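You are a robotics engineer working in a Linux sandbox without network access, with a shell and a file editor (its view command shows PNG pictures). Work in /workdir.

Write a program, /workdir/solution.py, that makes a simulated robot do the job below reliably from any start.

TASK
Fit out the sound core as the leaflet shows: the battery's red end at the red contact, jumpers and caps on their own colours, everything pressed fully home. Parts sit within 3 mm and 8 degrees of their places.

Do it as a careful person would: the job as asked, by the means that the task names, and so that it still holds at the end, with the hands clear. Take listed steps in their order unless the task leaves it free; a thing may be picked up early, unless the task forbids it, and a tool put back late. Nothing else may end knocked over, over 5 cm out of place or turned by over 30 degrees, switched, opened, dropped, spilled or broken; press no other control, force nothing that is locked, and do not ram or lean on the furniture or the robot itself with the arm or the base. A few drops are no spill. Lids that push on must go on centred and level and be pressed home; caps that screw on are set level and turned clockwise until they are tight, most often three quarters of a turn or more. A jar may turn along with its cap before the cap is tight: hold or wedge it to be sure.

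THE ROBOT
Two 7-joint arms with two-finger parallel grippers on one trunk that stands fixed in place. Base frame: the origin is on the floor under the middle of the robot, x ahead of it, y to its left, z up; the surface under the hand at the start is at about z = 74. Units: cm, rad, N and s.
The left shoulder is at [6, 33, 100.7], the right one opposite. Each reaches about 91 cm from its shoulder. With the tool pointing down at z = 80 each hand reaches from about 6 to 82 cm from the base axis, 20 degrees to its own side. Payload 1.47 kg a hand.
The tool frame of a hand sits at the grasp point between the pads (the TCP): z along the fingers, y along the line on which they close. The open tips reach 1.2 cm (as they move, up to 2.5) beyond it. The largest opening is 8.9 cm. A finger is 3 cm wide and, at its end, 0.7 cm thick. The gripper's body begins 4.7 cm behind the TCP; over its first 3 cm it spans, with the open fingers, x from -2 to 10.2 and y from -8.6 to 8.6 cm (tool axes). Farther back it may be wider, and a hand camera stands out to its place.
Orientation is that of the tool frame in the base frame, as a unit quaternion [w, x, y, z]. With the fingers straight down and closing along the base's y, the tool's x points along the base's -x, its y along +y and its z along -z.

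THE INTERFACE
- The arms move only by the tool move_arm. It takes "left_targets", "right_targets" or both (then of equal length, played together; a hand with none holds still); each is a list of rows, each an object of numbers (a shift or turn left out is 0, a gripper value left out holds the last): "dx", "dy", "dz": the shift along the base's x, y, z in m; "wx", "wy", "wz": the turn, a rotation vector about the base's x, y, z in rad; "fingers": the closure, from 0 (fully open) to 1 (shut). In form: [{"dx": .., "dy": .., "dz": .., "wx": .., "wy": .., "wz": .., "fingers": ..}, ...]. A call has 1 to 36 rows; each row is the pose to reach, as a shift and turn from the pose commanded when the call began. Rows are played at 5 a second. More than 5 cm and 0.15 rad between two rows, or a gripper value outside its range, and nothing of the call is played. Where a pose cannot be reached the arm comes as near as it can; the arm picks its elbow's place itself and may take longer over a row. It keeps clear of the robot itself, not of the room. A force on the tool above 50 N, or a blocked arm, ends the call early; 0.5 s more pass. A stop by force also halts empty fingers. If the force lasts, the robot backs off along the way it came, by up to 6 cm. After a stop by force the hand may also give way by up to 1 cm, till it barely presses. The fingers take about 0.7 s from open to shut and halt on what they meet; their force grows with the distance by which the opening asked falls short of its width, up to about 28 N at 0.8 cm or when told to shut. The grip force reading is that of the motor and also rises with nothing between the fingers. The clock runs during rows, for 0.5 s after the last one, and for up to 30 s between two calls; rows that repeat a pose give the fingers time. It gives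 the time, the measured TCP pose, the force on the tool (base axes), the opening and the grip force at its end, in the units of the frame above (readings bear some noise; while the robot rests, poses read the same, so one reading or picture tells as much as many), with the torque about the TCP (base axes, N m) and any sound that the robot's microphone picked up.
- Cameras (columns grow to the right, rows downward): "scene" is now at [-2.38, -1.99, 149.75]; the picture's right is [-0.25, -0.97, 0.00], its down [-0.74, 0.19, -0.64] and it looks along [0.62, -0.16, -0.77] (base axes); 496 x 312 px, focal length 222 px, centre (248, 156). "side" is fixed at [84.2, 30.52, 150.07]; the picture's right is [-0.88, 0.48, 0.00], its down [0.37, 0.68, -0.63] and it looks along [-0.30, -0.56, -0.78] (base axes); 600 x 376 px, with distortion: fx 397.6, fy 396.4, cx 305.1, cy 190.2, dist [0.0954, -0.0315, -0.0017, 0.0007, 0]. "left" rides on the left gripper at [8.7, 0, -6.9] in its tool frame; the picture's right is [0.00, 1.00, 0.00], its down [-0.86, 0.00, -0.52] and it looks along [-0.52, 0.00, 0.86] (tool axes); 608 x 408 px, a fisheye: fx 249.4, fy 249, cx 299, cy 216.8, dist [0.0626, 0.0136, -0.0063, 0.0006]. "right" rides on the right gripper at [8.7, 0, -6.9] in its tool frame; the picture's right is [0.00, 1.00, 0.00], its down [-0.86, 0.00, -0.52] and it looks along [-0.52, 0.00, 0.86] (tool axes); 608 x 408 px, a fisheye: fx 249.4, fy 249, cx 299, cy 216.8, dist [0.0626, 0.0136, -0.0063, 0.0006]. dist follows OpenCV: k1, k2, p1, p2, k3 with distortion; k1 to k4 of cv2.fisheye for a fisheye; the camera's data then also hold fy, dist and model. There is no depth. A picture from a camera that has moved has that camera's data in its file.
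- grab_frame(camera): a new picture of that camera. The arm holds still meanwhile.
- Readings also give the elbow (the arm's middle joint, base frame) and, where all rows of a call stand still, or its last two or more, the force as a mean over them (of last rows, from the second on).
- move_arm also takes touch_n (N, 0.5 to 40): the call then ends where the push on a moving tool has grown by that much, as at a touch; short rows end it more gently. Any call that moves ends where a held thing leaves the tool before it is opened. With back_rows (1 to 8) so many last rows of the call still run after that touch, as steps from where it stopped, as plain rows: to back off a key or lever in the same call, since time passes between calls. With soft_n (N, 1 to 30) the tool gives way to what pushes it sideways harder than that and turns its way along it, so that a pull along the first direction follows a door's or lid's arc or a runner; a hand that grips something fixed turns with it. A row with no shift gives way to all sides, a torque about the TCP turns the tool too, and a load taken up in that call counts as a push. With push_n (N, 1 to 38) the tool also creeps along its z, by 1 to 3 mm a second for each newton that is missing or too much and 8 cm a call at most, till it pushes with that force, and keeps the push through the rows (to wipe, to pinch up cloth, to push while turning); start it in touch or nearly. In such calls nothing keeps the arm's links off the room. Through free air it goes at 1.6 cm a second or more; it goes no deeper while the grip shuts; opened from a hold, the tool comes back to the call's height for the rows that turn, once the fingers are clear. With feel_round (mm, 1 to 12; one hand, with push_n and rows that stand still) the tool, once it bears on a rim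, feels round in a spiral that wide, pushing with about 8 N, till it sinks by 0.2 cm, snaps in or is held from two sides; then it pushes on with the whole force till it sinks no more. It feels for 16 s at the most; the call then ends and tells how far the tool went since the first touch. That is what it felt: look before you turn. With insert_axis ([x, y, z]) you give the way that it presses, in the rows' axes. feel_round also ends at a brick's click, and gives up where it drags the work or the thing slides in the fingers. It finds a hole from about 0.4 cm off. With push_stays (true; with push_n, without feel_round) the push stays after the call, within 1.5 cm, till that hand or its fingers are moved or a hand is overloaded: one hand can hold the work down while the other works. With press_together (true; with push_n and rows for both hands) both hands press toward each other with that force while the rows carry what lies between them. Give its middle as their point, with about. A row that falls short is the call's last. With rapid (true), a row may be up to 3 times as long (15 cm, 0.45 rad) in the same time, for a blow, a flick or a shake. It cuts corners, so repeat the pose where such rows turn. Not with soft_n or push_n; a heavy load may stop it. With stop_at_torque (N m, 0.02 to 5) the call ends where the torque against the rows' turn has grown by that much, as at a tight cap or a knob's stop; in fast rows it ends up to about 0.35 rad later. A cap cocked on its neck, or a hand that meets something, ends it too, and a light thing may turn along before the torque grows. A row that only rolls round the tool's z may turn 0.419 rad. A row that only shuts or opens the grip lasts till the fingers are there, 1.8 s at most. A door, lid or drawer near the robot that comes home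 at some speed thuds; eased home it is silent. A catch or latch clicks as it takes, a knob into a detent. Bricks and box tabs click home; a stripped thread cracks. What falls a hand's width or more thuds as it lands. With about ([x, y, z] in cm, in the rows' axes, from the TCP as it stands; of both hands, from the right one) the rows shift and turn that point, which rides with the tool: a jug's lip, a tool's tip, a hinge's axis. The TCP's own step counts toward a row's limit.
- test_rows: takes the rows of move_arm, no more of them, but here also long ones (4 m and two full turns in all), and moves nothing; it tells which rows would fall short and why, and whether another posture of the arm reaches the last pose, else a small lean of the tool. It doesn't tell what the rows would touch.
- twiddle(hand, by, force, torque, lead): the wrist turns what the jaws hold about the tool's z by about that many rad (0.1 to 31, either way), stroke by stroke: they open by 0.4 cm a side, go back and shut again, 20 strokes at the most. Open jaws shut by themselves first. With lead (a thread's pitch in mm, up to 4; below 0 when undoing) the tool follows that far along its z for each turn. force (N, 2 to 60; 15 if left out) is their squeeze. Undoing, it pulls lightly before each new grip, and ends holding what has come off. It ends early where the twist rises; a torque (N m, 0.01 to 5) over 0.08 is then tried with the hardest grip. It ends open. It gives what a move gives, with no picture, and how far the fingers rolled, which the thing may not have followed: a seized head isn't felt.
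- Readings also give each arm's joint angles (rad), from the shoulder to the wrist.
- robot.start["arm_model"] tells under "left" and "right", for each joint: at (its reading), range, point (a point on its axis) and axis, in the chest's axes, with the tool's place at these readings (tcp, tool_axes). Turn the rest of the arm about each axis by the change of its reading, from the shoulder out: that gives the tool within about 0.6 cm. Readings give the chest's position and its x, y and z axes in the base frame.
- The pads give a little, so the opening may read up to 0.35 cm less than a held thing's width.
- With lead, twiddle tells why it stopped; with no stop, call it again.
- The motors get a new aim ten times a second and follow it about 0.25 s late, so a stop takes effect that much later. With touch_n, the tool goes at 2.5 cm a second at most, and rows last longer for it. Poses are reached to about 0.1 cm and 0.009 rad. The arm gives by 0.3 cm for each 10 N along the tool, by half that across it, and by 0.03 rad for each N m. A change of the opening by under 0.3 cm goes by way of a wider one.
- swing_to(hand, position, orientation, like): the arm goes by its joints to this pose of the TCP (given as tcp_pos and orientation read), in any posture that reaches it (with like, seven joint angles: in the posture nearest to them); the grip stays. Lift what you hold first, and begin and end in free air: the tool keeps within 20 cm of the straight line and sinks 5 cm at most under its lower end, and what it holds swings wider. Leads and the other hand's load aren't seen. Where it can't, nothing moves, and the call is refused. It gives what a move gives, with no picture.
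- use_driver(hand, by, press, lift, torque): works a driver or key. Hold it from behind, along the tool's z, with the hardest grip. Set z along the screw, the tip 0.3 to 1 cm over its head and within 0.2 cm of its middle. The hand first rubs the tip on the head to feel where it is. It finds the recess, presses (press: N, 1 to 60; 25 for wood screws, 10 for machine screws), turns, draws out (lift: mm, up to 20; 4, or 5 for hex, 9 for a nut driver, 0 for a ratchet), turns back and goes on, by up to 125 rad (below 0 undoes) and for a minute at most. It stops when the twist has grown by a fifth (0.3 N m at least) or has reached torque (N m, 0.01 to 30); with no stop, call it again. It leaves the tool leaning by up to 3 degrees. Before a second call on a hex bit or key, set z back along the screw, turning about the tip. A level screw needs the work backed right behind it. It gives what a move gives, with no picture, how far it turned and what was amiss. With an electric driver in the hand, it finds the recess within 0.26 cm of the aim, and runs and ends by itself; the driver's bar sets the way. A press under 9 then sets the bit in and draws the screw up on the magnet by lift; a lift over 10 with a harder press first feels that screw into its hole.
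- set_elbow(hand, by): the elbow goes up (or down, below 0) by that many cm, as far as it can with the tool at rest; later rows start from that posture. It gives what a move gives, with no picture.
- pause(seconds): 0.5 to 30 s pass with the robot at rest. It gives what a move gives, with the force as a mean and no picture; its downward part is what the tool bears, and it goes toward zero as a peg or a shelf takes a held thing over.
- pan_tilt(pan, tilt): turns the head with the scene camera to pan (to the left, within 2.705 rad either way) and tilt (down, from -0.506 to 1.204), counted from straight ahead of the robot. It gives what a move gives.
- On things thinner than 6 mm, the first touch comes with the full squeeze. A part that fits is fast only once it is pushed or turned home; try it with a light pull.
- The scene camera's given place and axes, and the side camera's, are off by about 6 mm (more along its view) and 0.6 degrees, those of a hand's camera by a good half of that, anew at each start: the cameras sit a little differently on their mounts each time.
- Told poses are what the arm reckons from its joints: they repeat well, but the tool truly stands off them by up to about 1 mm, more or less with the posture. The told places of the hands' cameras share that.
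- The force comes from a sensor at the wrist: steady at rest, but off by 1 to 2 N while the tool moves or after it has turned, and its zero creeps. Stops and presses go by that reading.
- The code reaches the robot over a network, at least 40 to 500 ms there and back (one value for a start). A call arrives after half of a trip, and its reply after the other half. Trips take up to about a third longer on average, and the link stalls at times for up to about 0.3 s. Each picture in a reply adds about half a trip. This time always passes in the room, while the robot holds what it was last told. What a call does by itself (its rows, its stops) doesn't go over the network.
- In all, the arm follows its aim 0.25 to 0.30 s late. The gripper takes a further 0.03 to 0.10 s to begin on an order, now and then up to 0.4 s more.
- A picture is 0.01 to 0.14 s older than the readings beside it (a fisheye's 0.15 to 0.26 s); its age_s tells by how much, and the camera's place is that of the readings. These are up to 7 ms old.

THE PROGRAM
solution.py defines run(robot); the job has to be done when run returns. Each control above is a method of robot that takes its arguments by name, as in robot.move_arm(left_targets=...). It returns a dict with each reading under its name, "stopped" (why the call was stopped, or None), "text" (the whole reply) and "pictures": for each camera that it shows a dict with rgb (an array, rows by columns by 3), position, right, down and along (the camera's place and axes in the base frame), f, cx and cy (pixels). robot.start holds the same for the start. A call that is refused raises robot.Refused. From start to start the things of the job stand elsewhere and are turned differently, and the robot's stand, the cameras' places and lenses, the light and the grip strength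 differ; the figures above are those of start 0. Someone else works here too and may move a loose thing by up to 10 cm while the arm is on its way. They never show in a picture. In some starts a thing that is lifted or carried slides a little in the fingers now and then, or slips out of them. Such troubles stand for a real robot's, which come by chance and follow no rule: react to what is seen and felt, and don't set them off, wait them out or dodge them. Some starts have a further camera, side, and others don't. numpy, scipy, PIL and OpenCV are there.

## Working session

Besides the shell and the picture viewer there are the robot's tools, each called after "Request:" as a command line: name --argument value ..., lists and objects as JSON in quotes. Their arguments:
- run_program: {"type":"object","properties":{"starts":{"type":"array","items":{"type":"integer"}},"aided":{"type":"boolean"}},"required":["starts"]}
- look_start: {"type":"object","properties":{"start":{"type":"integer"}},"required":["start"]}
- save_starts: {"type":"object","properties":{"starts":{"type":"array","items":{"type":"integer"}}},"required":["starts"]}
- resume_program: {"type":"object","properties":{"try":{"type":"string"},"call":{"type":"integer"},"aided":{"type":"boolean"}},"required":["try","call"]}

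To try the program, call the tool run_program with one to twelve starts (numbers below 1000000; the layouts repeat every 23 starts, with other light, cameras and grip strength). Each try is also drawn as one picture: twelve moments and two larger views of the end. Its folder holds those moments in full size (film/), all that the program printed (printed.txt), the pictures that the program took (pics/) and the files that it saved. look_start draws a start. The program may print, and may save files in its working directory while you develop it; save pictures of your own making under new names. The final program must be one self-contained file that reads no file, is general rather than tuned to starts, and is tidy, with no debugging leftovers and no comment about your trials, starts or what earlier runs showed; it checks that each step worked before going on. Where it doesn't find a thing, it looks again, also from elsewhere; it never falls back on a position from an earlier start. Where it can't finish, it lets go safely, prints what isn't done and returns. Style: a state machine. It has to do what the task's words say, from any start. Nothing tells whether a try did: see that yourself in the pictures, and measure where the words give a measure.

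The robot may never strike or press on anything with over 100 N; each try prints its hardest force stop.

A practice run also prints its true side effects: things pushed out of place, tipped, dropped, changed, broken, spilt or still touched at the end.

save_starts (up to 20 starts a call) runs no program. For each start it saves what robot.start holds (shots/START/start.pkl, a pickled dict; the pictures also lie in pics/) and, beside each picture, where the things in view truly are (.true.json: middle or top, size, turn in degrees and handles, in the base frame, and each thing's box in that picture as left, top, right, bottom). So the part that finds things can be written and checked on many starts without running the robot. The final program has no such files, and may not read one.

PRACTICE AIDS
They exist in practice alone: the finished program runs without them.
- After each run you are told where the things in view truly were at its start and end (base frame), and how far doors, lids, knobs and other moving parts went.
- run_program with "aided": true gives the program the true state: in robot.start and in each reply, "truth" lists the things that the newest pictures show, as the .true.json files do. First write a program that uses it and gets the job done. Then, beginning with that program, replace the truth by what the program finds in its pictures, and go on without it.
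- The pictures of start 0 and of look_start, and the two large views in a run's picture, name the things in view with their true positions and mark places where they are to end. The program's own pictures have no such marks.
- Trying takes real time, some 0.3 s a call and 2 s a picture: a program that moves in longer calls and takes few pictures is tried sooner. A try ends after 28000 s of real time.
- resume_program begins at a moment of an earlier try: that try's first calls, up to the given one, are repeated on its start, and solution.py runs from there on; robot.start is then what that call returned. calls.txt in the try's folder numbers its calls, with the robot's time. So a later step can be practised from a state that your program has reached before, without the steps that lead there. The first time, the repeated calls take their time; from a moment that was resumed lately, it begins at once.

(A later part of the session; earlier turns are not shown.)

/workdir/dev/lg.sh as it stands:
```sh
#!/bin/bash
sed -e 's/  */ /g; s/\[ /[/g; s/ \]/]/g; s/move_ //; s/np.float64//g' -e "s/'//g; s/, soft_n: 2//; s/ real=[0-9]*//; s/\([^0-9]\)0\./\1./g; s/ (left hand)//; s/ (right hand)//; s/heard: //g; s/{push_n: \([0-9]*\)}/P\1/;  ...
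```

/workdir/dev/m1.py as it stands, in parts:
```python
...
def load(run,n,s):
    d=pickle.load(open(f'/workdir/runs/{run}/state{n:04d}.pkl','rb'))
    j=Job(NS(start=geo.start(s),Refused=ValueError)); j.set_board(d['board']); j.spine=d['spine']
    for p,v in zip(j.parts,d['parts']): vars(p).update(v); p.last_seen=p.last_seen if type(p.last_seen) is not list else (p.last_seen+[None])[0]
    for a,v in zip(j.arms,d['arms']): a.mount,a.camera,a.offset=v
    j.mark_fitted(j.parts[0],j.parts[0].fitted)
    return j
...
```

```bash
cd /workdir; python - <<'E'
import json,glob
d=json.load(open(sorted(glob.glob('shots/0/pics/*side*.true.json')+glob.glob('shots/0/pics/*scene*.true.json'))[0]))
print([k for k in d]); 
for t in d['things']:
    if 'crystal' in t['name'] or 'pin' in t['name']: print(t)
for k in d:
    if k!='things': print(k,str(d[k])[:1500])
E
cd dev; python - <<'E'
from eng import *
boot=pickle.load(open('boot.pkl','rb'))
for s,B in boot.items():
    print(s,[(t['kind'],round((np.degrees(np.arctan2(T[1,0],T[0,0]))-t['yaw']+30)%60-30),t['tilt']) for t,T,a,i in B if t['kind'] in('cage','crystal')])
E
```

```text
['time_s', 'things']
{'name': 'purple crystal', 'centre': [67.4, -32.9, 76.4], 'size': [1.4, 1.4, 2.6], 'yaw': 143.0, 'tilt': 0, 'foot_top_z': [75.1, 77.7]}
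{'name': 'crystal cage', 'centre': [46.1, -51.0, 75.9], 'size': [2.8, 2.8, 3.9], 'yaw': -4.0, 'tilt': 0, 'foot_top_z': [74.0, 77.9]}
{'name': 'cutoff pin', 'centre': [69.7, -42.4, 76.1], 'size': [1.4, 1.4, 2.1], 'yaw': -91.0, 'tilt': 0, 'foot_top_z': [75.1, 77.2]}
{'name': 'core spine', 'centre': [60.8, -15.2, 76.2], 'size': [30.2, 3.6, 2.3], 'yaw': -90.0, 'tilt': 0, 'foot_top_z': [75.1, 77.4], 'box': [207, 140, 275, 160]}
time_s 0.0
0 [('crystal', 0, 0), ('cage', 1, 0)]
1 [('crystal', -2, 0), ('cage', -1, 0)]
2 [('crystal', -2, 0), ('cage', -2, 0)]
3 [('crystal', 0, 0), ('cage', 1, 0)]
4 [('crystal', 3, 0), ('cage', -1, 90)]
5 [('crystal', -4, 0), ('cage', 0, 0)]
6 [('crystal', -1, 0), ('cage', -1, 90)]
8 [('crystal', 0, 0), ('cage', 1, 0)]
9 [('crystal', -1, 0), ('cage', -1, 0)]
11 [('crystal', 1, 0), ('cage', -20, 90)]
13 [('crystal', 1, 0), ('cage', 0, 0)]
14 [('crystal', 3, 0), ('cage', 1, 0)]
16 [('crystal', 0, 0), ('cage', 19, 90)]
19 [('crystal', 2, 0), ('cage', 1, 0)]
```

View /workdir/start0/pics/000_side.png

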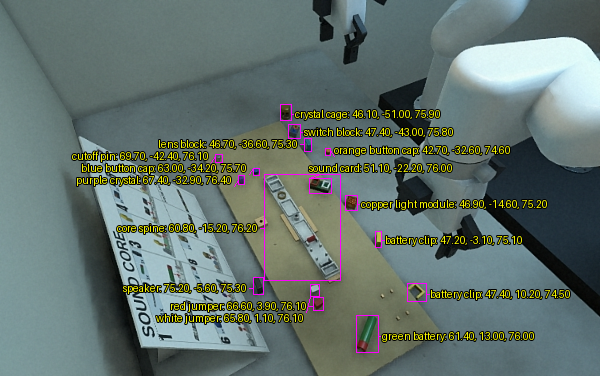

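```bash
cd /workdir/runs; bash ../dev/lg.sh 026_start5/log.txt | awk '/#663/{f=1} /#686/{f=0} f' | cut -c1-150; grep grab 026_start5/calls.txt | awk '$1>660&&$1<695{printf "%s ",$1}'; ls 026_start5/pics | grep png | wc -l; grep -c grab 026_start5/calls.txt; ls 026_start5/pics | grep png | head -8 | tr '\n' ' '
```

```text
 #663 G F [-.3 -.2 .5] o 1.96 
inspect [crystal] #663 t=1519
 q [.54] [-15.56 -18.87 -.48] -90/-0y-133
plan [crystal] #671 t=1537
 left 1.4 -30/0y-32 > 60/0y60 False
pick [crystal] #671 t=1537
 #674 T5 F [.2 .1 .8] o 1.96 
 #675 G F [.1 .1 .2] o 1.4 
 hover q.59 [-.02 -.01 .] [. . -.2]
carry [crystal] #675 t=1560
set_down [crystal] #678 t=1567
 #679 T4 F [. . .1] o 1.4 
 #680 G F [. . .1] o 1.96 
inspect [crystal] #680 t=1572
 q [-.09]
666 670 672 682 685 687 689 691 144
278
1001_right.png 1003_right.png 1005_right.png 1009_right.png 635_right.png 638_left.png 641_right.png 645_left.png 
```

```bash
cd /workdir/runs; ls 026_start5/pics | grep png | sort -n | sed -n '28,44p' | tr '\n' ' '; python - <<'E'
import glob,cv2,numpy as np
p=sorted(glob.glob('026_start5/pics/*.png'),key=lambda f:int(f.split('/')[-1].split('_')[0]))
g=[int(l.split()[0]) for l in open('026_start5/calls.txt') if 'grab' in l]; g=g[-len(p):]; print(g[:3])
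ims=[cv2.imread(p[g.index(c)]) for c in (670,672,682,685)]
cv2.imwrite('../pics/a.png',np.vstack([np.hstack(ims[:2]),np.hstack(ims[2:])]))
E
```

```text
704_right.png 708_right.png 710_right.png 713_right.png 723_right.png 728_left.png 730_left.png 740_left.png 743_left.png 745_left.png 747_left.png 749_left.png 756_left.png 758_left.png 760_left.png 762_left.png 764_left.png [580, 583, 586]
```

View /workdir/pics/a.png

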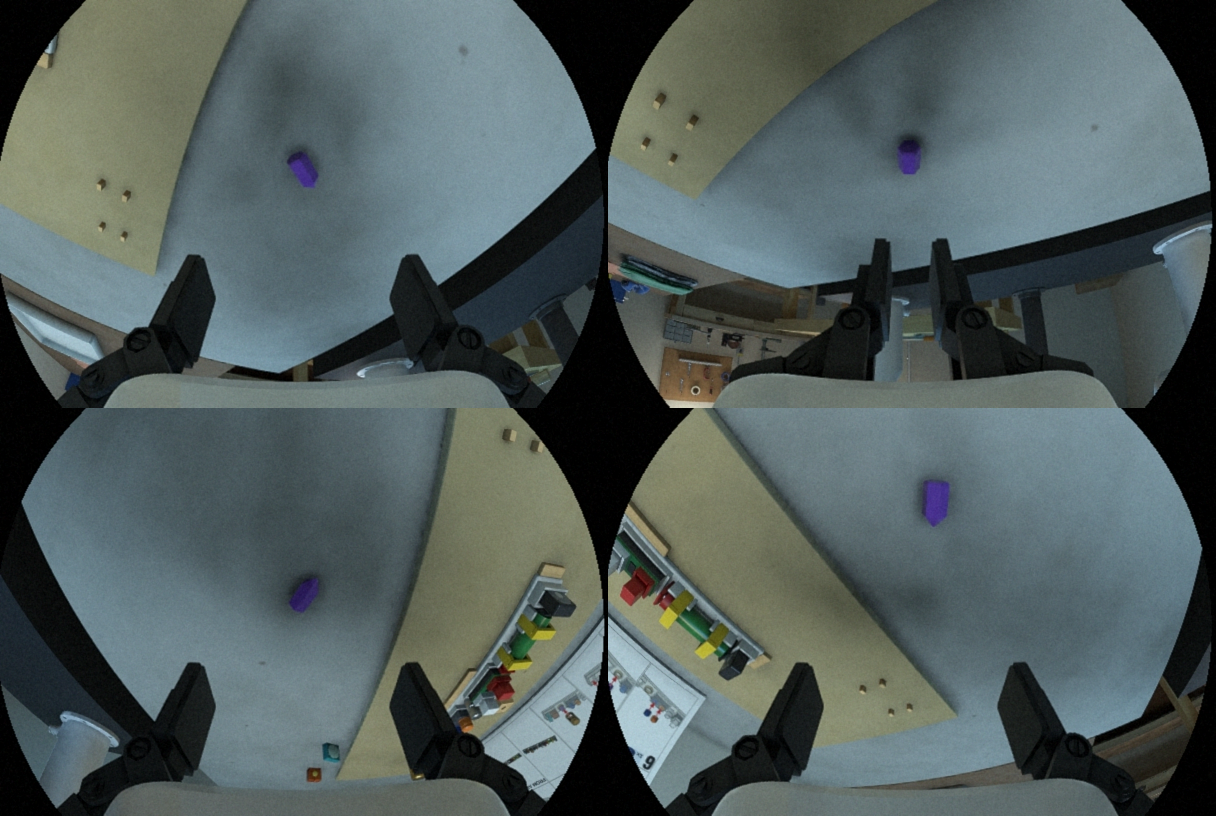

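```bash
cd /workdir; wc -l src/*; cat src/10_base* src/25_models* src/27_kinds*
```

```text
   78 src/10_base.py
  122 src/20_mesh.py
   90 src/25_models.py
   66 src/27_kinds.py
  139 src/30_view.py
  161 src/40_colour.py
   69 src/42_board.py
  109 src/44_search.py
  180 src/50_arm.py
  175 src/60_plan.py
   14 src/65_steps.py
  175 src/70_bench.py
  386 src/80_job.py
 1764 total
"""Fits out the sound core in the leaflet's order.

Lengths are in cm and poses are 4 x 4 matrices in the base frame. A part's own frame lies in the middle
of its underside as it is fitted, with x along the spine from the speaker towards the lens.
"""
import collections
import contextlib
import functools
import itertools
import re

import cv2
import numpy as np
from scipy.linalg import block_diag
from scipy.spatial.transform import Rotation

X, Y, Z = np.eye(3)
HANDS = ('left', 'right')


# ---------------------------------------------------------------- poses

def unit(v):
    return v / np.maximum(np.linalg.norm(v, axis=-1, keepdims=True), 1e-12)


def pose(R=np.eye(3), at=(0, 0, 0)):
    R, at = np.asarray(R, float), np.asarray(at, float)
    T = np.zeros(np.broadcast_shapes(R.shape[:-2], at.shape[:-1]) + (4, 4))
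    T[..., :3, :3], T[..., :3, 3], T[..., 3, 3] = R, at, 1
    return T


def shift(x=0., y=0., z=0.):
    return pose(at=(x, y, z))


def turn(axis, degrees):
    return pose(Rotation.from_rotvec(np.radians(np.asarray(degrees, float))[..., None] * axis).as_matrix())


def inv(T):
    R = np.swapaxes(T[..., :3, :3], -1, -2)
    return pose(R, -(R @ T[..., :3, 3:])[..., 0])


def apply(T, points):
    """Moves one point or a list of points by one pose or by each of many poses."""
    points = np.asarray(points)
    moved = points @ np.swapaxes(T[..., :3, :3], -1, -2)
    return moved + (T[..., :3, 3] if points.ndim == 1 else T[..., None, :3, 3])


def twist(delta, about=(0, 0, 0)):
    """The motion of a shift delta[:3] and a turn delta[3:] round the point `about`."""
    delta, about = np.asarray(delta, float), np.asarray(about, float)
    R = Rotation.from_rotvec(delta[..., 3:]).as_matrix()
    return pose(R, about + delta[..., :3] - (R @ about[..., None])[..., 0])


def untwist(T, about=(0, 0, 0)):
    about = np.asarray(about, float)
    return np.r_[apply(T, about) - about, Rotation.from_matrix(T[:3, :3]).as_rotvec()]


def angle_between(A, B):
    """The turn from one pose to another, in degrees."""
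    trace = np.einsum('...ij,...ij->...', A[..., :3, :3], B[..., :3, :3])
    return np.degrees(np.arccos(np.clip((trace - 1) / 2, -1, 1)))


def swing_onto(a, b):
    """The least turn that takes the direction a to the direction b."""
    axis = np.cross(a, b)
    if np.linalg.norm(axis) < 1e-9:
        axis = np.cross(a, X if abs(a[0]) < 0.9 else Y)
    return turn(unit(axis), np.degrees(np.arccos(np.clip(np.dot(a, b), -1, 1))))



# ---------------------------------------------------------------- the kit

BOARD = np.array([33.97, 11.96, 1.1])
FLOOR = 0.6
LEAFLET, LEAN, WALLS, FRONT = (21, 18.2), 0.5, (58, 38), 31


def faces(radii, paint, length, height):
    """Rings of paint on both end faces of a block."""
    disc = lathe([(r, length / 2) for r in radii], paint)
    return [disc.moved(shift(z=height / 2) @ turn(Y, side)) for side in (90, -90)]


def post(length, x, inner, thick, high, lead, paint, yaw):
    """An upright that stands `inner` off the middle line, with a lead-in towards that line."""
    cuts = ((inner, FLOOR), (inner, high - lead), (inner + lead, high))
    rings = [[(x + i * length / 2, y, z) for i, y in ((1, near), (1, inner + thick), (-1, inner + thick), (-1, near))]
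             for near, z in cuts]
    return Solid(rings + [[(x, inner + (lead + thick) / 2, high)] * 4], paint).moved(turn(Z, yaw))


def spine_solids():
    solids = [box(30.15, 3.6, 0, FLOOR, 'grey', rounding=0.2)]
    for length, width, x, high in ((1.2, 2.6, -13.77, 1.49), (4.8, 2.4, -2.59, 1.09), (4.0, 2.2, 4.6, 1.19),
                                   (2.0, 2.4, 11.9, 1.49), (1.1, 2.6, 14.14, 1.49)):
        solids.append(pocket(length + 0.04, width + 0.04, FLOOR, high, 0.33, 0.13, 'grey', x))
    cradle = [post(1.86, 0, 3.28, 0.31, 2.28, 0.15, paint, yaw) for paint, yaw in (('red', -90), ('black', 90))]
    cradle += [post(length, side * x, 0.92, 0.43, 1.69, 0.13, 'grey', yaw)
               for length, x in ((0.86, 2.87), (0.3, 1.21)) for side in (1, -1) for yaw in (0, 180)]
    solids += [solid.moved(shift(-9.18)) for solid in cradle]
    for x, outer, inner, high, paint in ((1.21, 0.7, 0.29, 1.77, 'steel'), (8.6, 1.01, 0.73, 1.29, 'brass')):
        solids.append(lathe([(inner, FLOOR), (outer, FLOOR), (outer, high), (inner + 0.08, high),
                             (inner, high - 0.08), (inner, FLOOR)], paint, (x, 0)))
    return solids


def jumper(paint):
    return [box(1.2, 1.6, 0.7, 1.93, paint, rounding=0.08), box(0.97, 1.37, 0, 0.7, paint)]


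def cap(paint):
    profile = [(0, 0.8), (0.31, 0.8), (0.31, 0.1), (0.41, 0), (0.75, 0), (0.75, 1.02), (0.6, 1.17), (0, 1.17)]
    return [lathe(profile, ['black'] * 2 + [paint] * 5)]


def kit_solids():
    stem = [(0.78, 1.56), (0.76, 1.56), (0.29, 1.56), (0.29, 2.32), (0, 2.32)]
    return {
        'speaker': [box(1.2, 2.6, 0, 2.6, 'black', rounding=0.2)]
        + faces((1.16, 1.14, 0.42, 0), ['black', 'cone', 'bronze'], 1.24, 2.6),
        'battery': [lathe([(0, -3.24), (0.9, -3.24), (0.9, 1.98), (0.9, 3.24), (0, 3.24)],
                          ['green', 'green', 'red', 'red']).moved(shift(z=0.9) @ turn(Y, 90))],
        'clip': [box(0.99, 2.72, 1.85, 2.24, 'yellow', rounding=0.05)]
        + [box(0.99, 0.42, 0, 1.85, 'yellow', (0, y), 0.05) for y in (1.15, -1.15)],
        'sound card': [frame([(0, 0, 0), (2.38, 1.18, 0), (2.38, 1.18, 1.03), (2.38, 1.18, 1.25), (0, 0, 1.25)],
                             ['black', 'black', 'green', 'green']), box(1.0, 1.2, 1.25, 1.35, 'black')]
        + [pocket(1.0, 1.4, 1.25, 1.86, 0.34, 0.135, paint, x) for paint, x in (('red', -1.4), ('white', 1.4))],
        'switch block': [box(4.0, 2.2, 0, 1.55, 'slate', rounding=0.16)]
        + [lathe(stem, ['slate'] + [paint] * 3, (x, 0)) for paint, x in (('orange', -1.1), ('blue', 1.1))],
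        'red jumper': jumper('red'),
        'white jumper': jumper('white'),
        'cutoff pin': [lathe([(0, 0), (0.18, 0), (0.26, 0.08), (0.26, 0.9), (0.7, 0.9), (0.7, 2.0), (0.6, 2.1), (0, 2.1)],
                             'steel')],
        'orange cap': cap('orange'),
        'blue cap': cap('blue'),
        'crystal': [lathe([(0, 0), (0.7, 0), (0.7, 1.8), (0, 2.58)], 'purple', sides=6).moved(turn(Z, 30))],
        'light module': [box(2.0, 2.39, 0, 2.39, 'copper', rounding=0.08)]
        + faces((0.54, 0.52, 0), ['copper', 'lamp'], 2.04, 2.39),
        'lens': [box(1.1, 2.58, 0, 2.58, 'teal', rounding=0.17)] + faces((1.1, 1.08, 0), ['teal', 'glass'], 1.16, 2.58),
        'cage': [lathe([(1.04, 0.68), (1.04, 0.1), (1.14, 0), (1.4, 0), (1.4, 0.68), (1.04, 0.68)], 'brass'),
                 lathe([(0, 2.76), (1.4, 2.76), (1.4, 3.68), (1.2, 3.88), (0, 3.88)], 'brass')]
        + [box(0.25, 0.4, 0.68, 2.76, 'brass', (1.235, 0)).moved(turn(Z, yaw)) for yaw in range(0, 360, 60)],
    }


def finger_shape(side):
    """The end of one finger: its pad faces -y and its tip lies at z = 0."""
    return Shape([box(2.72, 0.33, -3.75, -0.075, 'black', (-0.08 * side, 0.165), 0.05),
                  box(2.88, 0.51, -3.8, 0, 'black', (0, 0.585), 0.05), box(1.6, 0.53, -3.8, -1.1, 'black', (0, 1.105))], 0.2, 1.)


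SPINE, FINGERS = Shape(spine_solids(), 0.15, 0.25), (finger_shape(1), finger_shape(-1))
PLATE = Shape([box(2 * BOARD[0], 2 * BOARD[1], -BOARD[2], 0, 'tan')], 0.5, 5.)
FITTINGS = Shape([box(2.32, 2.32, 0, 1.08, 'wood', (4, 7.5))]
                 + [box(0.97, 2.86, 0, 0.44, 'wood', (x, 0)) for x in (15.64, -15.64)]
                 + [box(7.96, 0.97, 0, 0.44, 'wood', (0, y)) for y in (2.36, -2.36)]
                 + [box(0.46, 0.46, 0, 0.65, 'wood', (-26 + x, -7.5 + y)) for x in (2.52, -2.52) for y in (1.12, -1.12)])
KNUCKLE = Shape([frame([(0, 0, -9), (1.3, 3.6, -9), (1.3, 1.1, -3.3), (0, 0, -3.3)], 'black', (0, 1.3))], 9., 9.)


class Kind:
    """One sort of part: its shape, the turns that leave it as it is, and the ways in which it can lie."""

    def __init__(self, name, solids, axis=Z, folds=1, two_faced=False, looks=None):
        self.name, self.shape, self.axis, self.round = name, Shape(solids), axis, folds == ROUND
        self.turns = self.likeness(folds, two_faced)
        self.looks = self.likeness(looks or folds, two_faced)
        self.tells = [paint for paint in self.shape.paint_names if (self.shape.skin_paint == paint).mean() > 0.08]
        self.faint = self.tells[0] in ('steel', 'white')
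        rests = [swing_onto(down, -Z) for down in (-Z, Z, Y, -Y, X, -X)]
        self.rests = self.distinct([turn(Z, yaw) @ rest for rest in rests for yaw in range(0, 360, 15)], 5, self.looks)

    def likeness(self, folds, two_faced):
        turns = turn(self.axis, np.arange(folds) * 360 / folds)
        turns = np.r_[turns, turns @ turn(Z, 180)] if two_faced else turns
        return shift(*self.shape.middle) @ turns @ shift(*-self.shape.middle)

    def distinct(self, poses, degrees, turns):
        """The poses without those that, but for one of the turns, are near an earlier one."""
        kept = np.empty((0, 4, 4))
        for T in poses:
            if not (angle_between(kept[:, None], T @ turns) < degrees).any():
                kept = np.r_[kept, T[None]]
        return kept

    def laid(self, poses, at, height):
        """The poses moved so that the middle lies over `at` and the lowest point at that height."""
        poses = poses.copy()
        poses[..., :2, 3] += at[:2] - apply(poses, self.shape.middle)[..., :2]
        poses[..., 2, 3] += height - apply(poses, self.shape.corners)[..., 2].min(-1)
        return poses

    def nearest(self, T, goal):
        """The pose nearest to T that puts the part at the goal."""
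        if not self.round:
            goals = goal @ self.turns
            return goals[angle_between(goals, T).argmin()]
        T = swing_onto(T[:3, :3] @ self.axis, goal[:3, :3] @ self.axis) @ T
        return shift(*apply(goal, self.shape.middle) - apply(T, self.shape.middle)) @ T

    def rolled_level(self, T):
        """A round part that lies on its side, rolled so that its y is level; any other pose as it is."""
        axis = T[:3, :3] @ self.axis
        if not self.round or abs(axis[2]) > 0.98:
            return T
        level = unit(np.cross(Z, axis))
        roll = turn(self.axis, np.degrees(np.arctan2(np.cross(T[:3, 1], level) @ axis, T[:3, 1] @ level)))
        return T @ shift(*self.shape.middle) @ roll @ shift(*-self.shape.middle)

    def unsteadiness(self, T):
        """A cost for leaving the part in that pose: none on a broad foot, endless where it would topple."""
        corners = apply(T, self.shape.corners) - apply(T, self.shape.middle)
        foot = corners[corners[:, 2] < corners[:, 2].min() + 0.03]
        if self.round and abs(T[2, :3] @ self.axis) < 0.1:
            return 1.
        lean = (foot @ turn(Z, np.arange(0, 360, 15))[:, :3, 0].T).max(0).min() / -corners[:, 2].min()
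        return 0. if lean > 0.3 else 12. if lean > 0.12 else np.inf


ROUND = 24
LIKENESS = {'speaker': (X, 4, True), 'lens': (X, 4, True), 'light module': (X, 4, True), 'battery': (X, ROUND),
            'clip': (Z, 2), 'red jumper': (Z, 2), 'white jumper': (Z, 2), 'crystal': (Z, 6), 'cutoff pin': (Z, ROUND),
            'orange cap': (Z, ROUND), 'blue cap': (Z, ROUND), 'cage': (Z, ROUND, False, 6)}
KINDS = {name: Kind(name, solids, *LIKENESS.get(name, ())) for name, solids in kit_solids().items()}
```

```bash
cd /workdir; cat src/60_plan*
```

```text
# ---------------------------------------------------------------- room for the hand

PLAY = 0.6  # how much wider than a part the fingers open


def skin_of(step, x, y, z):
    """Points over the surface of a box, given by its range along each axis."""
    ticks = [np.linspace(low, high, int(np.ceil((high - low) / step)) + 1) for low, high in (x, y, z)]
    points = np.array(list(itertools.product(*ticks)))
    return points[((points == points.min(0)) | (points == points.max(0))).any(1)]


@functools.lru_cache
def hand_points(width):
    """Points close together over the fingers, as they close on that width, and far apart over the rest of the hand."""
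    inner, outer, tip = width / 2, (width + PLAY) / 2, tip_height(width)
    finger = np.r_[skin_of(0.3, (-1.5, 1.5), (inner, outer + 0.8), (tip - 3.8, tip)),
                   skin_of(0.3, (-0.8, 0.8), (outer + 1.15, outer + 1.15), (tip - 0.7, tip - 0.4)),
                   skin_of(0.3, (-0.8, 0.8), (outer + 1.4, outer + 1.4), (tip - 3.8, tip - 0.9))]
    finger = finger[(finger[:, 1] > outer + 0.7) | (np.abs(finger[:, 0]) > 1.4) | (finger[:, 2] > tip - 0.1)]
    elbows = 6.3 + 0.3 * width
    boxes = (((-1.2, 1.2), (-outer - 3.5, outer + 3.5), (-4, -2)), ((-1.2, 1.2), (-elbows, elbows), (-8, -4)),
             ((-3.8, 3.8), (-5.4, 5.4), (-17, -4.5)), ((4, 11.2), (-1.8, 1.8), (-10, -5.9)), ((-6, -4), (-4, 4), (-12, -7.6)),
             ((-6.5, 6.5), (-6.5, 6.5), (-30, -17)))
    return np.r_[finger, finger * [1, -1, 1]], np.concatenate([skin_of(1.8, *sides) for sides in boxes])


class Relief:
    """The height of everything on and round the table, with each thing widened a little, more and much."""
    CELL, LOW = 0.1, np.array([-66, -40])

    def __init__(self, board, things):
        self.board = board
        x, y = np.meshgrid(np.arange(self.LOW[0], 66, self.CELL), np.arange(self.LOW[1], 46, self.CELL), indexing='ij', sparse=True)
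        heights = np.where((np.abs(x) < BOARD[0]) & (np.abs(y) < BOARD[1]), 0, -BOARD[2]).astype(np.float32)
        heights += (np.abs(x) < LEAFLET[0] + 1) * np.clip((y - LEAFLET[1] + 0.3) / LEAN, 0, 29)
        heights[(x > WALLS[0]) | (y > WALLS[1])] = 60
        for shape, T in things:
            points = apply(inv(board) @ T, shape.cloud)
            np.maximum.at(heights.ravel(), self.cells(points, heights), points[:, 2])
        self.maps = [cv2.dilate(heights, cv2.getStructuringElement(cv2.MORPH_ELLIPSE, (size, size))) for size in (3, 7)]
        self.maps.append(cv2.dilate(heights, np.ones((23, 23))))

    def cells(self, points, heights):
        i, j = (np.clip((points[..., k] - self.LOW[k]) / self.CELL, 0, heights.shape[k] - 1).astype(np.int32) for k in (0, 1))
        return i * heights.shape[1] + j

    def clearance(self, tools, points, widened):
        """For each tool pose, how far the least clear of the points stays above what lies under it."""
        points = apply((inv(self.board) @ tools).astype(np.float32), points.astype(np.float32))
        return (points[..., 2] - self.maps[widened].take(self.cells(points, self.maps[0]))).min(-1, initial=np.inf)

    def crowding(self, tools, width, strictness):
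        """A cost for tool poses that differ only in place: it grows as the hand nears things, and is endless at a touch."""
        fingers, body = hand_points(width)
        first = apply(inv(self.board) @ tools[0], body)
        body = body[first[:, 2] < self.maps[2].take(self.cells(first, self.maps[0])) + 9]
        fingers = fingers[apply(tools[0], fingers)[:, 2] + (tools[:, 2, 3].min() - tools[0, 2, 3]) < self.board[2, 3] + 4.8]
        tight, roomy, wide = (self.clearance(tools, *case) for case in ((fingers, 0), (fingers, 1), (body, 2)))
        cost = 4 * np.maximum(0.35 - tight, 0) + (0.8 + 0.8 * strictness) * (roomy < 0.1) + np.maximum(1.2 - wide, 0)
        return np.where((tight > 0.08) & (wide > 0.4), cost, np.inf)

    def free_spot(self, near):
        """A level place as near as can be to that point, well away from everything else."""
        coarse = self.maps[2][::5, ::5]
        uneven = cv2.morphologyEx(coarse, cv2.MORPH_GRADIENT, np.ones((3, 3))) + np.maximum(coarse, 0) > 0.01
        room = cv2.distanceTransform(np.uint8(~uneven), cv2.DIST_L2, 3) * 5 * self.CELL
        spots = apply(self.board, np.dstack([np.moveaxis(np.indices(coarse.shape), 0, -1) * 5 * self.CELL + self.LOW, coarse]))
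        cost = np.linalg.norm(spots[..., :2] - near, axis=-1) + 5 * np.maximum(4 - room, 0) + 99 * ~in_work_area(self.board, spots, 6)
        return spots[np.unravel_index(cost.argmin(), cost.shape)]


# ---------------------------------------------------------------- grips

class Grips:
    """The ways to hold one kind of part: tool poses in the part's frame, by direction and by offset, with their costs."""

    def __init__(self, kind):
        shape, poses, costs, self.widths = kind.shape, [], [], []
        points = np.r_[shape.corners, shape.edge, shape.skin]
        offsets = np.array(list(itertools.product(np.arange(-1.6, 1.7, 0.2), [0], np.arange(-1.4, 2, 0.15))))
        for closer in [Y, Z] if kind.axis is Z and len(kind.turns) > 4 else [Y, X]:
            width, plane = round(np.ptp(shape.corners @ closer), 2), closer * (shape.middle @ closer)
            face = min((points[side * (points - plane) @ closer > width / 2 - 0.03] for side in (1, -1)), key=len)
            face = face - np.outer(face @ closer, closer) + plane
            sides = [1] if (kind.turns[:, :3, :3] @ closer @ closer < -0.99).any() else [1, -1]
            for side, angle in itertools.product(sides, range(0, 360, 360 if kind.round and closer is kind.axis else 15)):
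                z = turn(closer, angle)[:3, :3] @ -(X if closer is Z else Z)
                R = np.array([np.cross(side * closer, z), side * closer, z]).T
                centre = (face.min(0) + face.max(0)) / 2
                local = (face - centre) @ R - offsets[:, None]
                inside = np.minimum(1.42 - np.abs(local[..., 0]), -local[..., 2] - 0.05)
                bite, share = inside.max(1), (inside > 0.1) / np.maximum((inside > 0.1).sum(1, keepdims=True), 1)
                held = share @ face
                breadth = np.sqrt(np.maximum(share @ (face ** 2).sum(1) - (held ** 2).sum(1), 0))
                cost = 0.8 / np.clip(bite, 0.1, 1.2) + 0.4 / (breadth + 0.1) + 0.6 * np.linalg.norm(held[:, :2], axis=1)
                costs.append(np.where(bite > 0.26, cost + 0.1 * np.abs(offsets[:, 0]), np.inf))
                poses.append(pose(R, centre + (offsets - tip_height(width) * Z) @ R.T))
                self.widths.append(width)
        self.kind, self.poses, self.costs = kind, np.array(poses), np.array(costs)

    def options(self, T, relief, arms, strictness, missed=()):
        """For a part at that pose: the cost of each grip for each arm, and the tool pose that goes with it."""
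        parts = self.kind.rolled_level(T) @ self.kind.turns
        costs = np.full((len(arms),) + self.costs.shape, np.inf)
        turns = np.zeros(costs.shape, int)
        middles = parts[:, None] @ self.poses[np.arange(len(self.poses)), self.costs.argmin(1)]
        upright = (middles[..., 2, 2] < -0.38) & (np.abs(middles[..., 2, 1]) < (0.1 if self.kind.round else 0.7))
        index = np.argwhere(upright & (middles[..., 2, 0] > -0.7))
        if len(index):
            middles = middles[tuple(index.T)]
            effort = np.array([np.maximum(arm.effort(middles), arm.effort(shift(z=6.5) @ middles)) for arm in arms])
            effort += strictness * ((np.arccos(-middles[:, 2, 2].clip(-1, 1)) / 0.52) ** 2 + np.maximum(-middles[:, 2, 0], 0))
            effort += 2 * sum(angle_between(middles, tool) < 40 for tool in missed)
            for (j, a), extra in zip(index, effort.T):
                usable = np.flatnonzero(np.isfinite(self.costs[a]))
                if np.isfinite(extra).any():
                    cost = extra[:, None] + relief.crowding(parts[j] @ self.poses[a, usable], self.widths[a], strictness)
                    turns[:, a, usable] = np.where(cost < costs[:, a, usable], j, turns[:, a, usable])
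                    costs[:, a, usable] = np.minimum(cost, costs[:, a, usable])
        return costs, lambda arm, a, b: parts[turns[arm, a, b]] @ self.poses[a, b]


grips_of = functools.lru_cache(Grips)
Move = collections.namedtuple('Move', 'arm width take put seats')
REGRIP = 5.  # the cost of setting a part down and taking it anew


def plan_move(kind, T, seat, relief, arms, drops, missed=()):
    """The next move on the cheapest way from that pose to the seat or, with no seat, to a free spot; None if there is none.

    On the way the part may be let go at a free spot, from one of the heights in `drops`, and gripped anew there.
    """
    grips = grips_of(kind)
    take, taken = grips.options(T, relief, arms, 0.5, missed)
    take = take + grips.costs
    if not np.isfinite(take).any():
        return None
    ends = [grips.options(seat, relief, arms, 3.)] if seat is not None else []
    onward = [0.] * len(ends)
    if not ends or (take + ends[0][0]).min() > take.min() + 2 * REGRIP:
        spot = relief.free_spot((48, 0))
        rests = kind.distinct(kind.rests[np.isfinite([kind.unsteadiness(rest) for rest in kind.rests])], 25, kind.turns)
        stages = kind.laid(rests, spot, spot[2] - 0.1)
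        puts = [grips.options(shift(z=drop) @ stage, relief, arms, 0.5, missed) for drop in drops for stage in stages]
        trouble = np.array([[REGRIP + kind.unsteadiness(stage) + 5 * drop for stage in stages] for drop in drops])
        values = trouble.ravel() + (np.inf if ends else 0)
        for _ in range(3 * len(ends)):
            ahead = functools.reduce(np.minimum, (costs + value for (costs, _), value in zip(puts, values)), ends[0][0])
            values = (trouble + [(costs + grips.costs + ahead).min() for costs, _ in puts[:len(stages)]]).ravel()
        ends, onward = ends + puts, onward + list(values)
    totals = [(take + costs).min() + value for (costs, _), value in zip(ends, onward)]
    best = int(np.argmin(totals))
    if np.isfinite(totals[best]):
        choice = np.unravel_index((take + ends[best][0]).argmin(), take.shape)
        return Move(arms[choice[0]], grips.widths[choice[1]], taken(*choice), ends[best][1](*choice), seat is not None and best == 0)


def plan_sweep(shape, T, relief, arms):
    """An arm and two tool poses between which the shut fingers push a part a little way off; None if there is no room."""
    (fingers, body), middle, heights = hand_points(0), apply(T, shape.middle), apply(T, shape.corners)[:, 2]
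    steps, inward, sweeps = np.arange(-shape.radius - 2, 3 * shape.radius + 2, 0.4), unit(relief.free_spot((48, 0)) - middle), []
    for heading, aside, tilt in itertools.product(range(0, 360, 30), range(0, 360, 90), (0, 20, 40)):
        way, tool = turn(Z, heading)[:3, 0], turn(Z, heading + aside) @ turn(Y, -tilt) @ DOWN
        tips = apply(tool, fingers)
        tip = tips[tips[:, 2] < tips[:, 2].min() + 0.1].mean(0)
        tools = pose(at=np.r_[middle[:2], heights.min()] + steps[:, None] * way - tip) @ tool
        lift = max(0.2 - relief.clearance(tools, fingers, 1).min(), 0.4 - relief.clearance(tools, body, 2).min(), 0)
        if lift < 0.7 * np.ptp(heights):
            ends = shift(z=lift) @ tools[[0, np.searchsorted(steps, 1.5)]]
            sweeps += [(arm.effort(np.r_[ends, shift(z=6.5) @ ends]).max() + 2 * lift - way @ inward, arm, *ends) for arm in arms]
    cost, *sweep = min(sweeps, key=lambda item: item[0], default=[np.inf])
    return sweep if np.isfinite(cost) else None
```

```bash
cd /workdir; cat src/65_steps* src/70_bench*
```

```text
# ---------------------------------------------------------------- the bench

# The leaflet's steps: the part, its place along the spine, its height over the spine's floor, and how deep it goes in.
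STEPS = (('speaker', -13.77, 0, 0.9), ('battery', -9.18, 0, 1.7), ('clip', -11.08, 0, 1.4), ('clip', -7.28, 0, 1.4),
         ('sound card', -2.59, 0, 0.5), ('switch block', 4.6, 0, 0.6), ('red jumper', -3.99, 1.25, 0.6),
         ('white jumper', -1.19, 1.25, 0.6), ('cutoff pin', 1.21, 0.27, 0.9), ('orange cap', 3.5, 1.55, 0.77),
         ('blue cap', 5.7, 1.55, 0.77), ('crystal', 8.6, 0, 0.7), ('light module', 11.9, 0, 0.9),
         ('lens', 14.14, 0, 0.9), ('cage', 8.6, 0, 0.7))
PLAIN = ('speaker', 'crystal', 'light module', 'lens')  # these only slide in; all the others snap
HOSTS = {'red jumper': 'sound card', 'white jumper': 'sound card', 'orange cap': 'switch block',
         'blue cap': 'switch block'}
# Parts that are easy to tell are looked for first, so that they are not taken for the others.
SEARCHES = (('battery', 'sound card', 'switch block', 'light module', 'cage', 'lens', 'crystal', 'clip'),
            ('speaker', 'red jumper', 'orange cap', 'blue cap'), ('white jumper', 'cutoff pin'))
TABLE = 74.
CRUISE = 5.3  # nothing stands higher than this over the board
FOUND, SURE = 0.3, 0.47
# Places to look from, along and across the board: over where parts are laid out, and over where they may roll.
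INNER_STOPS = ((7, -14), (21, -14), (34, -13), (34, 6), (21, 7), (7, 7))
OUTER_STOPS = ((30, 19), (47, 12), (48, -6), (46, -23), (28, -26), (9, -26))


class Mishap(Exception):
    """A step did not go as it should."""


class Part:
    """One part: its seat on the spine, where it is now if that is known, and what has been tried with it."""

    def __init__(self, name, x, height, depth):
        self.name, self.kind, self.snaps = name, KINDS[name], name not in PLAIN
        self.seat, self.depth, self.fitted, self.snapped = shift(x, 0, FLOOR + height), depth, False, False
        self.pose, self.quality, self.last_seen = None, 0, None
        self.tries, self.missed, self.ruled_out = collections.Counter(), [], []

    @property
    def middle(self):
        return apply(self.pose, self.kind.shape.middle)

    @property
    def least(self):
        """The quality that a match must have; less is asked the longer the part has been looked for."""
        return FOUND - 0.012 * self.tries['search']

    def lose(self):
        if self.pose is not None:
            self.last_seen, self.pose = self.middle, None


class Bench:
    """What is known of the things on the table, and the ways to move over them and to look at them."""

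    def __init__(self, robot):
        self.arms, self.parts = [Arm(robot, hand) for hand in HANDS], [Part(*step) for step in STEPS]
        self.arm, self.board, self.spine, self.assembly, self.room = None, None, None, SPINE, None
        self.views, self.load = [], np.empty((0, 3))

    def set_board(self, board):
        self.board, self.spine, self.room = board, board, Relief(board, [])
        for arm in self.arms:
            arm.wall = board @ shift(WALLS[0])

    def loose(self, but=None):
        return [part for part in self.parts if part.pose is not None and not part.fitted and part is not but]

    def things(self, but=None):
        return [(self.assembly, self.spine), (FITTINGS, self.board)] + [(part.kind.shape, part.pose) for part in self.loose(but)]

    def forget(self):
        """Drops all that is known of the loose parts, so that they are looked for anew."""
        for part in self.parts:
            if not part.fitted:
                part.lose()
                part.ruled_out = []

    def seat(self, part):
        return self.spine @ part.seat

    def open_latches(self):
        """How many of the fitted parts that snap have not been heard to, or have popped out again."""
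        sounds = collections.Counter(sound for arm in self.arms for sound in arm.sounds)
        return sum(part.snaps for part in self.parts if part.fitted) - sounds['snap'] + sounds['pop']

    def mark_fitted(self, part, fitted):
        part.fitted = fitted
        solids = [solid.moved(other.seat) for other in self.parts if other.fitted for solid in other.kind.shape.solids]
        self.assembly = Shape(SPINE.solids + solids, 0.15, 0.25)

    def raised(self, tools, openings, margin=0):
        """The tool poses, lifted till the hand and its load are above all parts, and drawn back from the leaflet."""
        hands = [hand_points(round(2 * float(opening)) / 2) for opening in openings]
        points = np.concatenate([self.load] + [np.r_[fingers[::7], body] for fingers, body in hands])
        lift = self.board[2, 3] + CRUISE + margin - apply(tools, points)[..., 2].min(-1)
        tools = pose(at=lift.clip(0)[:, None] * Z) @ tools
        back = LEAN * (1 - self.room.clearance(tools, points, 2)).clip(0, 24)
        return pose(at=-back[:, None] * self.board[:3, 1]) @ tools

    def travel(self, arm, goal, opening=None):
        """Takes a hand up, across and to the goal or as near above it as is safe; the other hand gets out of the way."""
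        if self.arm not in (None, arm):
            self.park()
        self.arm, openings = arm, [arm.opening, arm.opening if opening is None else opening]
        way = self.raised(arm.way(*self.raised(np.array([arm.pose, goal]), openings)), openings)
        went = way[0, 2, 3] < arm.pose[2, 3] + 0.3 or arm.follow(way[:1], 1.5, rest=0)
        easy, last = arm.ease(arm.joints, way), len(way) - 1
        if went and easy <= last:
            postures, reached = arm.inverse(self.raised(way, openings, 5))
            onward = next((k for k in range(easy, last) if reached[k] and k + arm.ease(postures[k], way[k:]) > last), last)
            went, way = self.swing_over(way[:max(easy - 1, 1)], way[onward], openings), way[onward:]
        if not (went and arm.follow(way, 2.5 if len(self.load) else 4.8, opening)):
            raise Mishap(f'the {arm.hand} hand did not get to its goal ({arm.reply["stopped"] or "out of reach"})')

    def swing_over(self, lead, goal, openings):
        """Goes along the lead and then by the joints, high above everything, over a stretch that rows would take badly."""
        arm, ends = self.arm, self.raised(np.array([lead[-1], goal]), openings, 5)
        arc = arm.forward(np.linspace(*arm.inverse(ends)[0], 13))[0]
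        ends[:, :2, 3] += max((self.raised(arc, openings) - arc)[:, :2, 3], key=np.linalg.norm)
        return arm.follow([*lead, ends[0]], rest=0) and (arm.swing(ends[1]) or arm.follow(self.raised(arm.way(*ends), openings)))

    def park(self):
        if self.arm:
            self.travel(self.arm, PARKED[self.arm.hand], WIDEST)
            self.arm = None

    def aim(self, arm, eye, target, yaws):
        """The cost and the tool pose of the best way to have an arm's camera at or over `eye`, looking at the target."""
        turns = np.array([turn(Z, yaw) @ turn(Y, -tilt) @ DOWN for yaw in yaws for tilt in (40, 25, 10, 0, -10)])
        tools = self.raised(pose(turns[:, :3, :3], eye - turns[:, :3, :3] @ arm.camera[:3, 3]), [WIDEST])
        eyes = apply(tools, arm.camera[:3, 3])
        aside = np.arccos(np.einsum('ni,ni->n', tools[:, :3, :3] @ unit(Z - 0.3 * X), unit(target - eyes)).clip(-1, 1))
        costs = arm.effort(tools) + (aside / 0.4) ** 2 + 0.4 * np.linalg.norm(eyes - eye, axis=1) + angle_between(tools, arm.pose) / 150
        return costs.min() + 0.7 * (arm is not self.arm), tools[costs.argmin()]

    def look(self, eye, target, arms=None, yaws=range(-120, 121, 30)):
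        """Takes a picture of the target from about that place, if an arm gets there."""
        cost, tool, arm = min(((*self.aim(arm, eye, target, yaws), arm) for arm in arms or self.arms), key=lambda way: way[0])
        if np.isfinite(cost):
            with contextlib.suppress(Mishap):
                self.travel(arm, tool, WIDEST)
                self.views.append(arm.picture())

    def look_round(self, at, height, angles):
        """New pictures of a place from several sides."""
        count = len(self.views)
        for angle in angles:
            self.look(np.r_[at[:2], self.board[2, 3] + height] + turn(Z, angle)[:3, 0] * height / 2, at)
        return self.views[count:]

    def tour(self, stops, height):
        """New pictures from over those places, with each arm on its own side."""
        self.views = []
        for arm, side in zip(self.arms, (-1, 1)):
            for x, y in stops:
                self.look(*apply(self.board, [(side * x, y, height), (side * x, 0.8 * y - 1, 0)]), [arm], range(-90, 91, 30))
        return self.views[:]

    def locate(self, views, close=()):
        """Looks in the pictures for each part whose place is not known."""
        for names in SEARCHES if views else ():
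            parts = [part for name in names for part in self.parts if part.name == name and part.pose is None]
            hinted = hints(views, self.board, self.things(), {part.kind for part in parts}) if parts else {}
            for part in parts:
                part.quality, reach = part.least, 0.7 + 0.25 * part.kind.shape.radius
                for at in self.places(part, hinted[part.kind]):
                    chosen = views_of([*views, *close], at, 4)
                    if chosen and part.quality < SURE:
                        quality, T = Search(part.kind, at, reach, chosen, self.board, self.things(part)).lying()
                        if quality > part.quality:
                            part.quality, part.pose = quality, T

    def places(self, part, hinted):
        """Where a part may lie: at its hints or where it was last seen, and on the spine only once it is missed."""
        places = list(hinted)
        if part.last_seen is not None:
            along = (0, -2, 2, -4, 4) if over_spine(self.board, part.last_seen) else (0,)
            places += [part.last_seen + step * self.spine[:3, 0] for step in along]
        taken = [other.middle for other in self.loose()] + part.ruled_out
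        return [at for at in places if all(np.linalg.norm((at - other)[:2]) > 1.2 for other in taken)
                and (part.tries['search'] or not over_spine(self.board, at))]

    def see_spine(self, view, near, hiders):
        """Finds in a picture where the spine lies now, for it has some play between its stops."""
        found = [fit([view], self.assembly, T, spread((0.2, 0.2, 0.05), (0.1, 0.1, 0.5)), hiders,
                     keep=lambda points: np.linalg.norm(points - near, axis=1) < 9)
                 for T in [self.spine, *self.board @ turn(Z, [-0.7, 0, 0.7])]]
        self.spine, agreement = max(found, key=lambda item: item[1])
        return agreement
```

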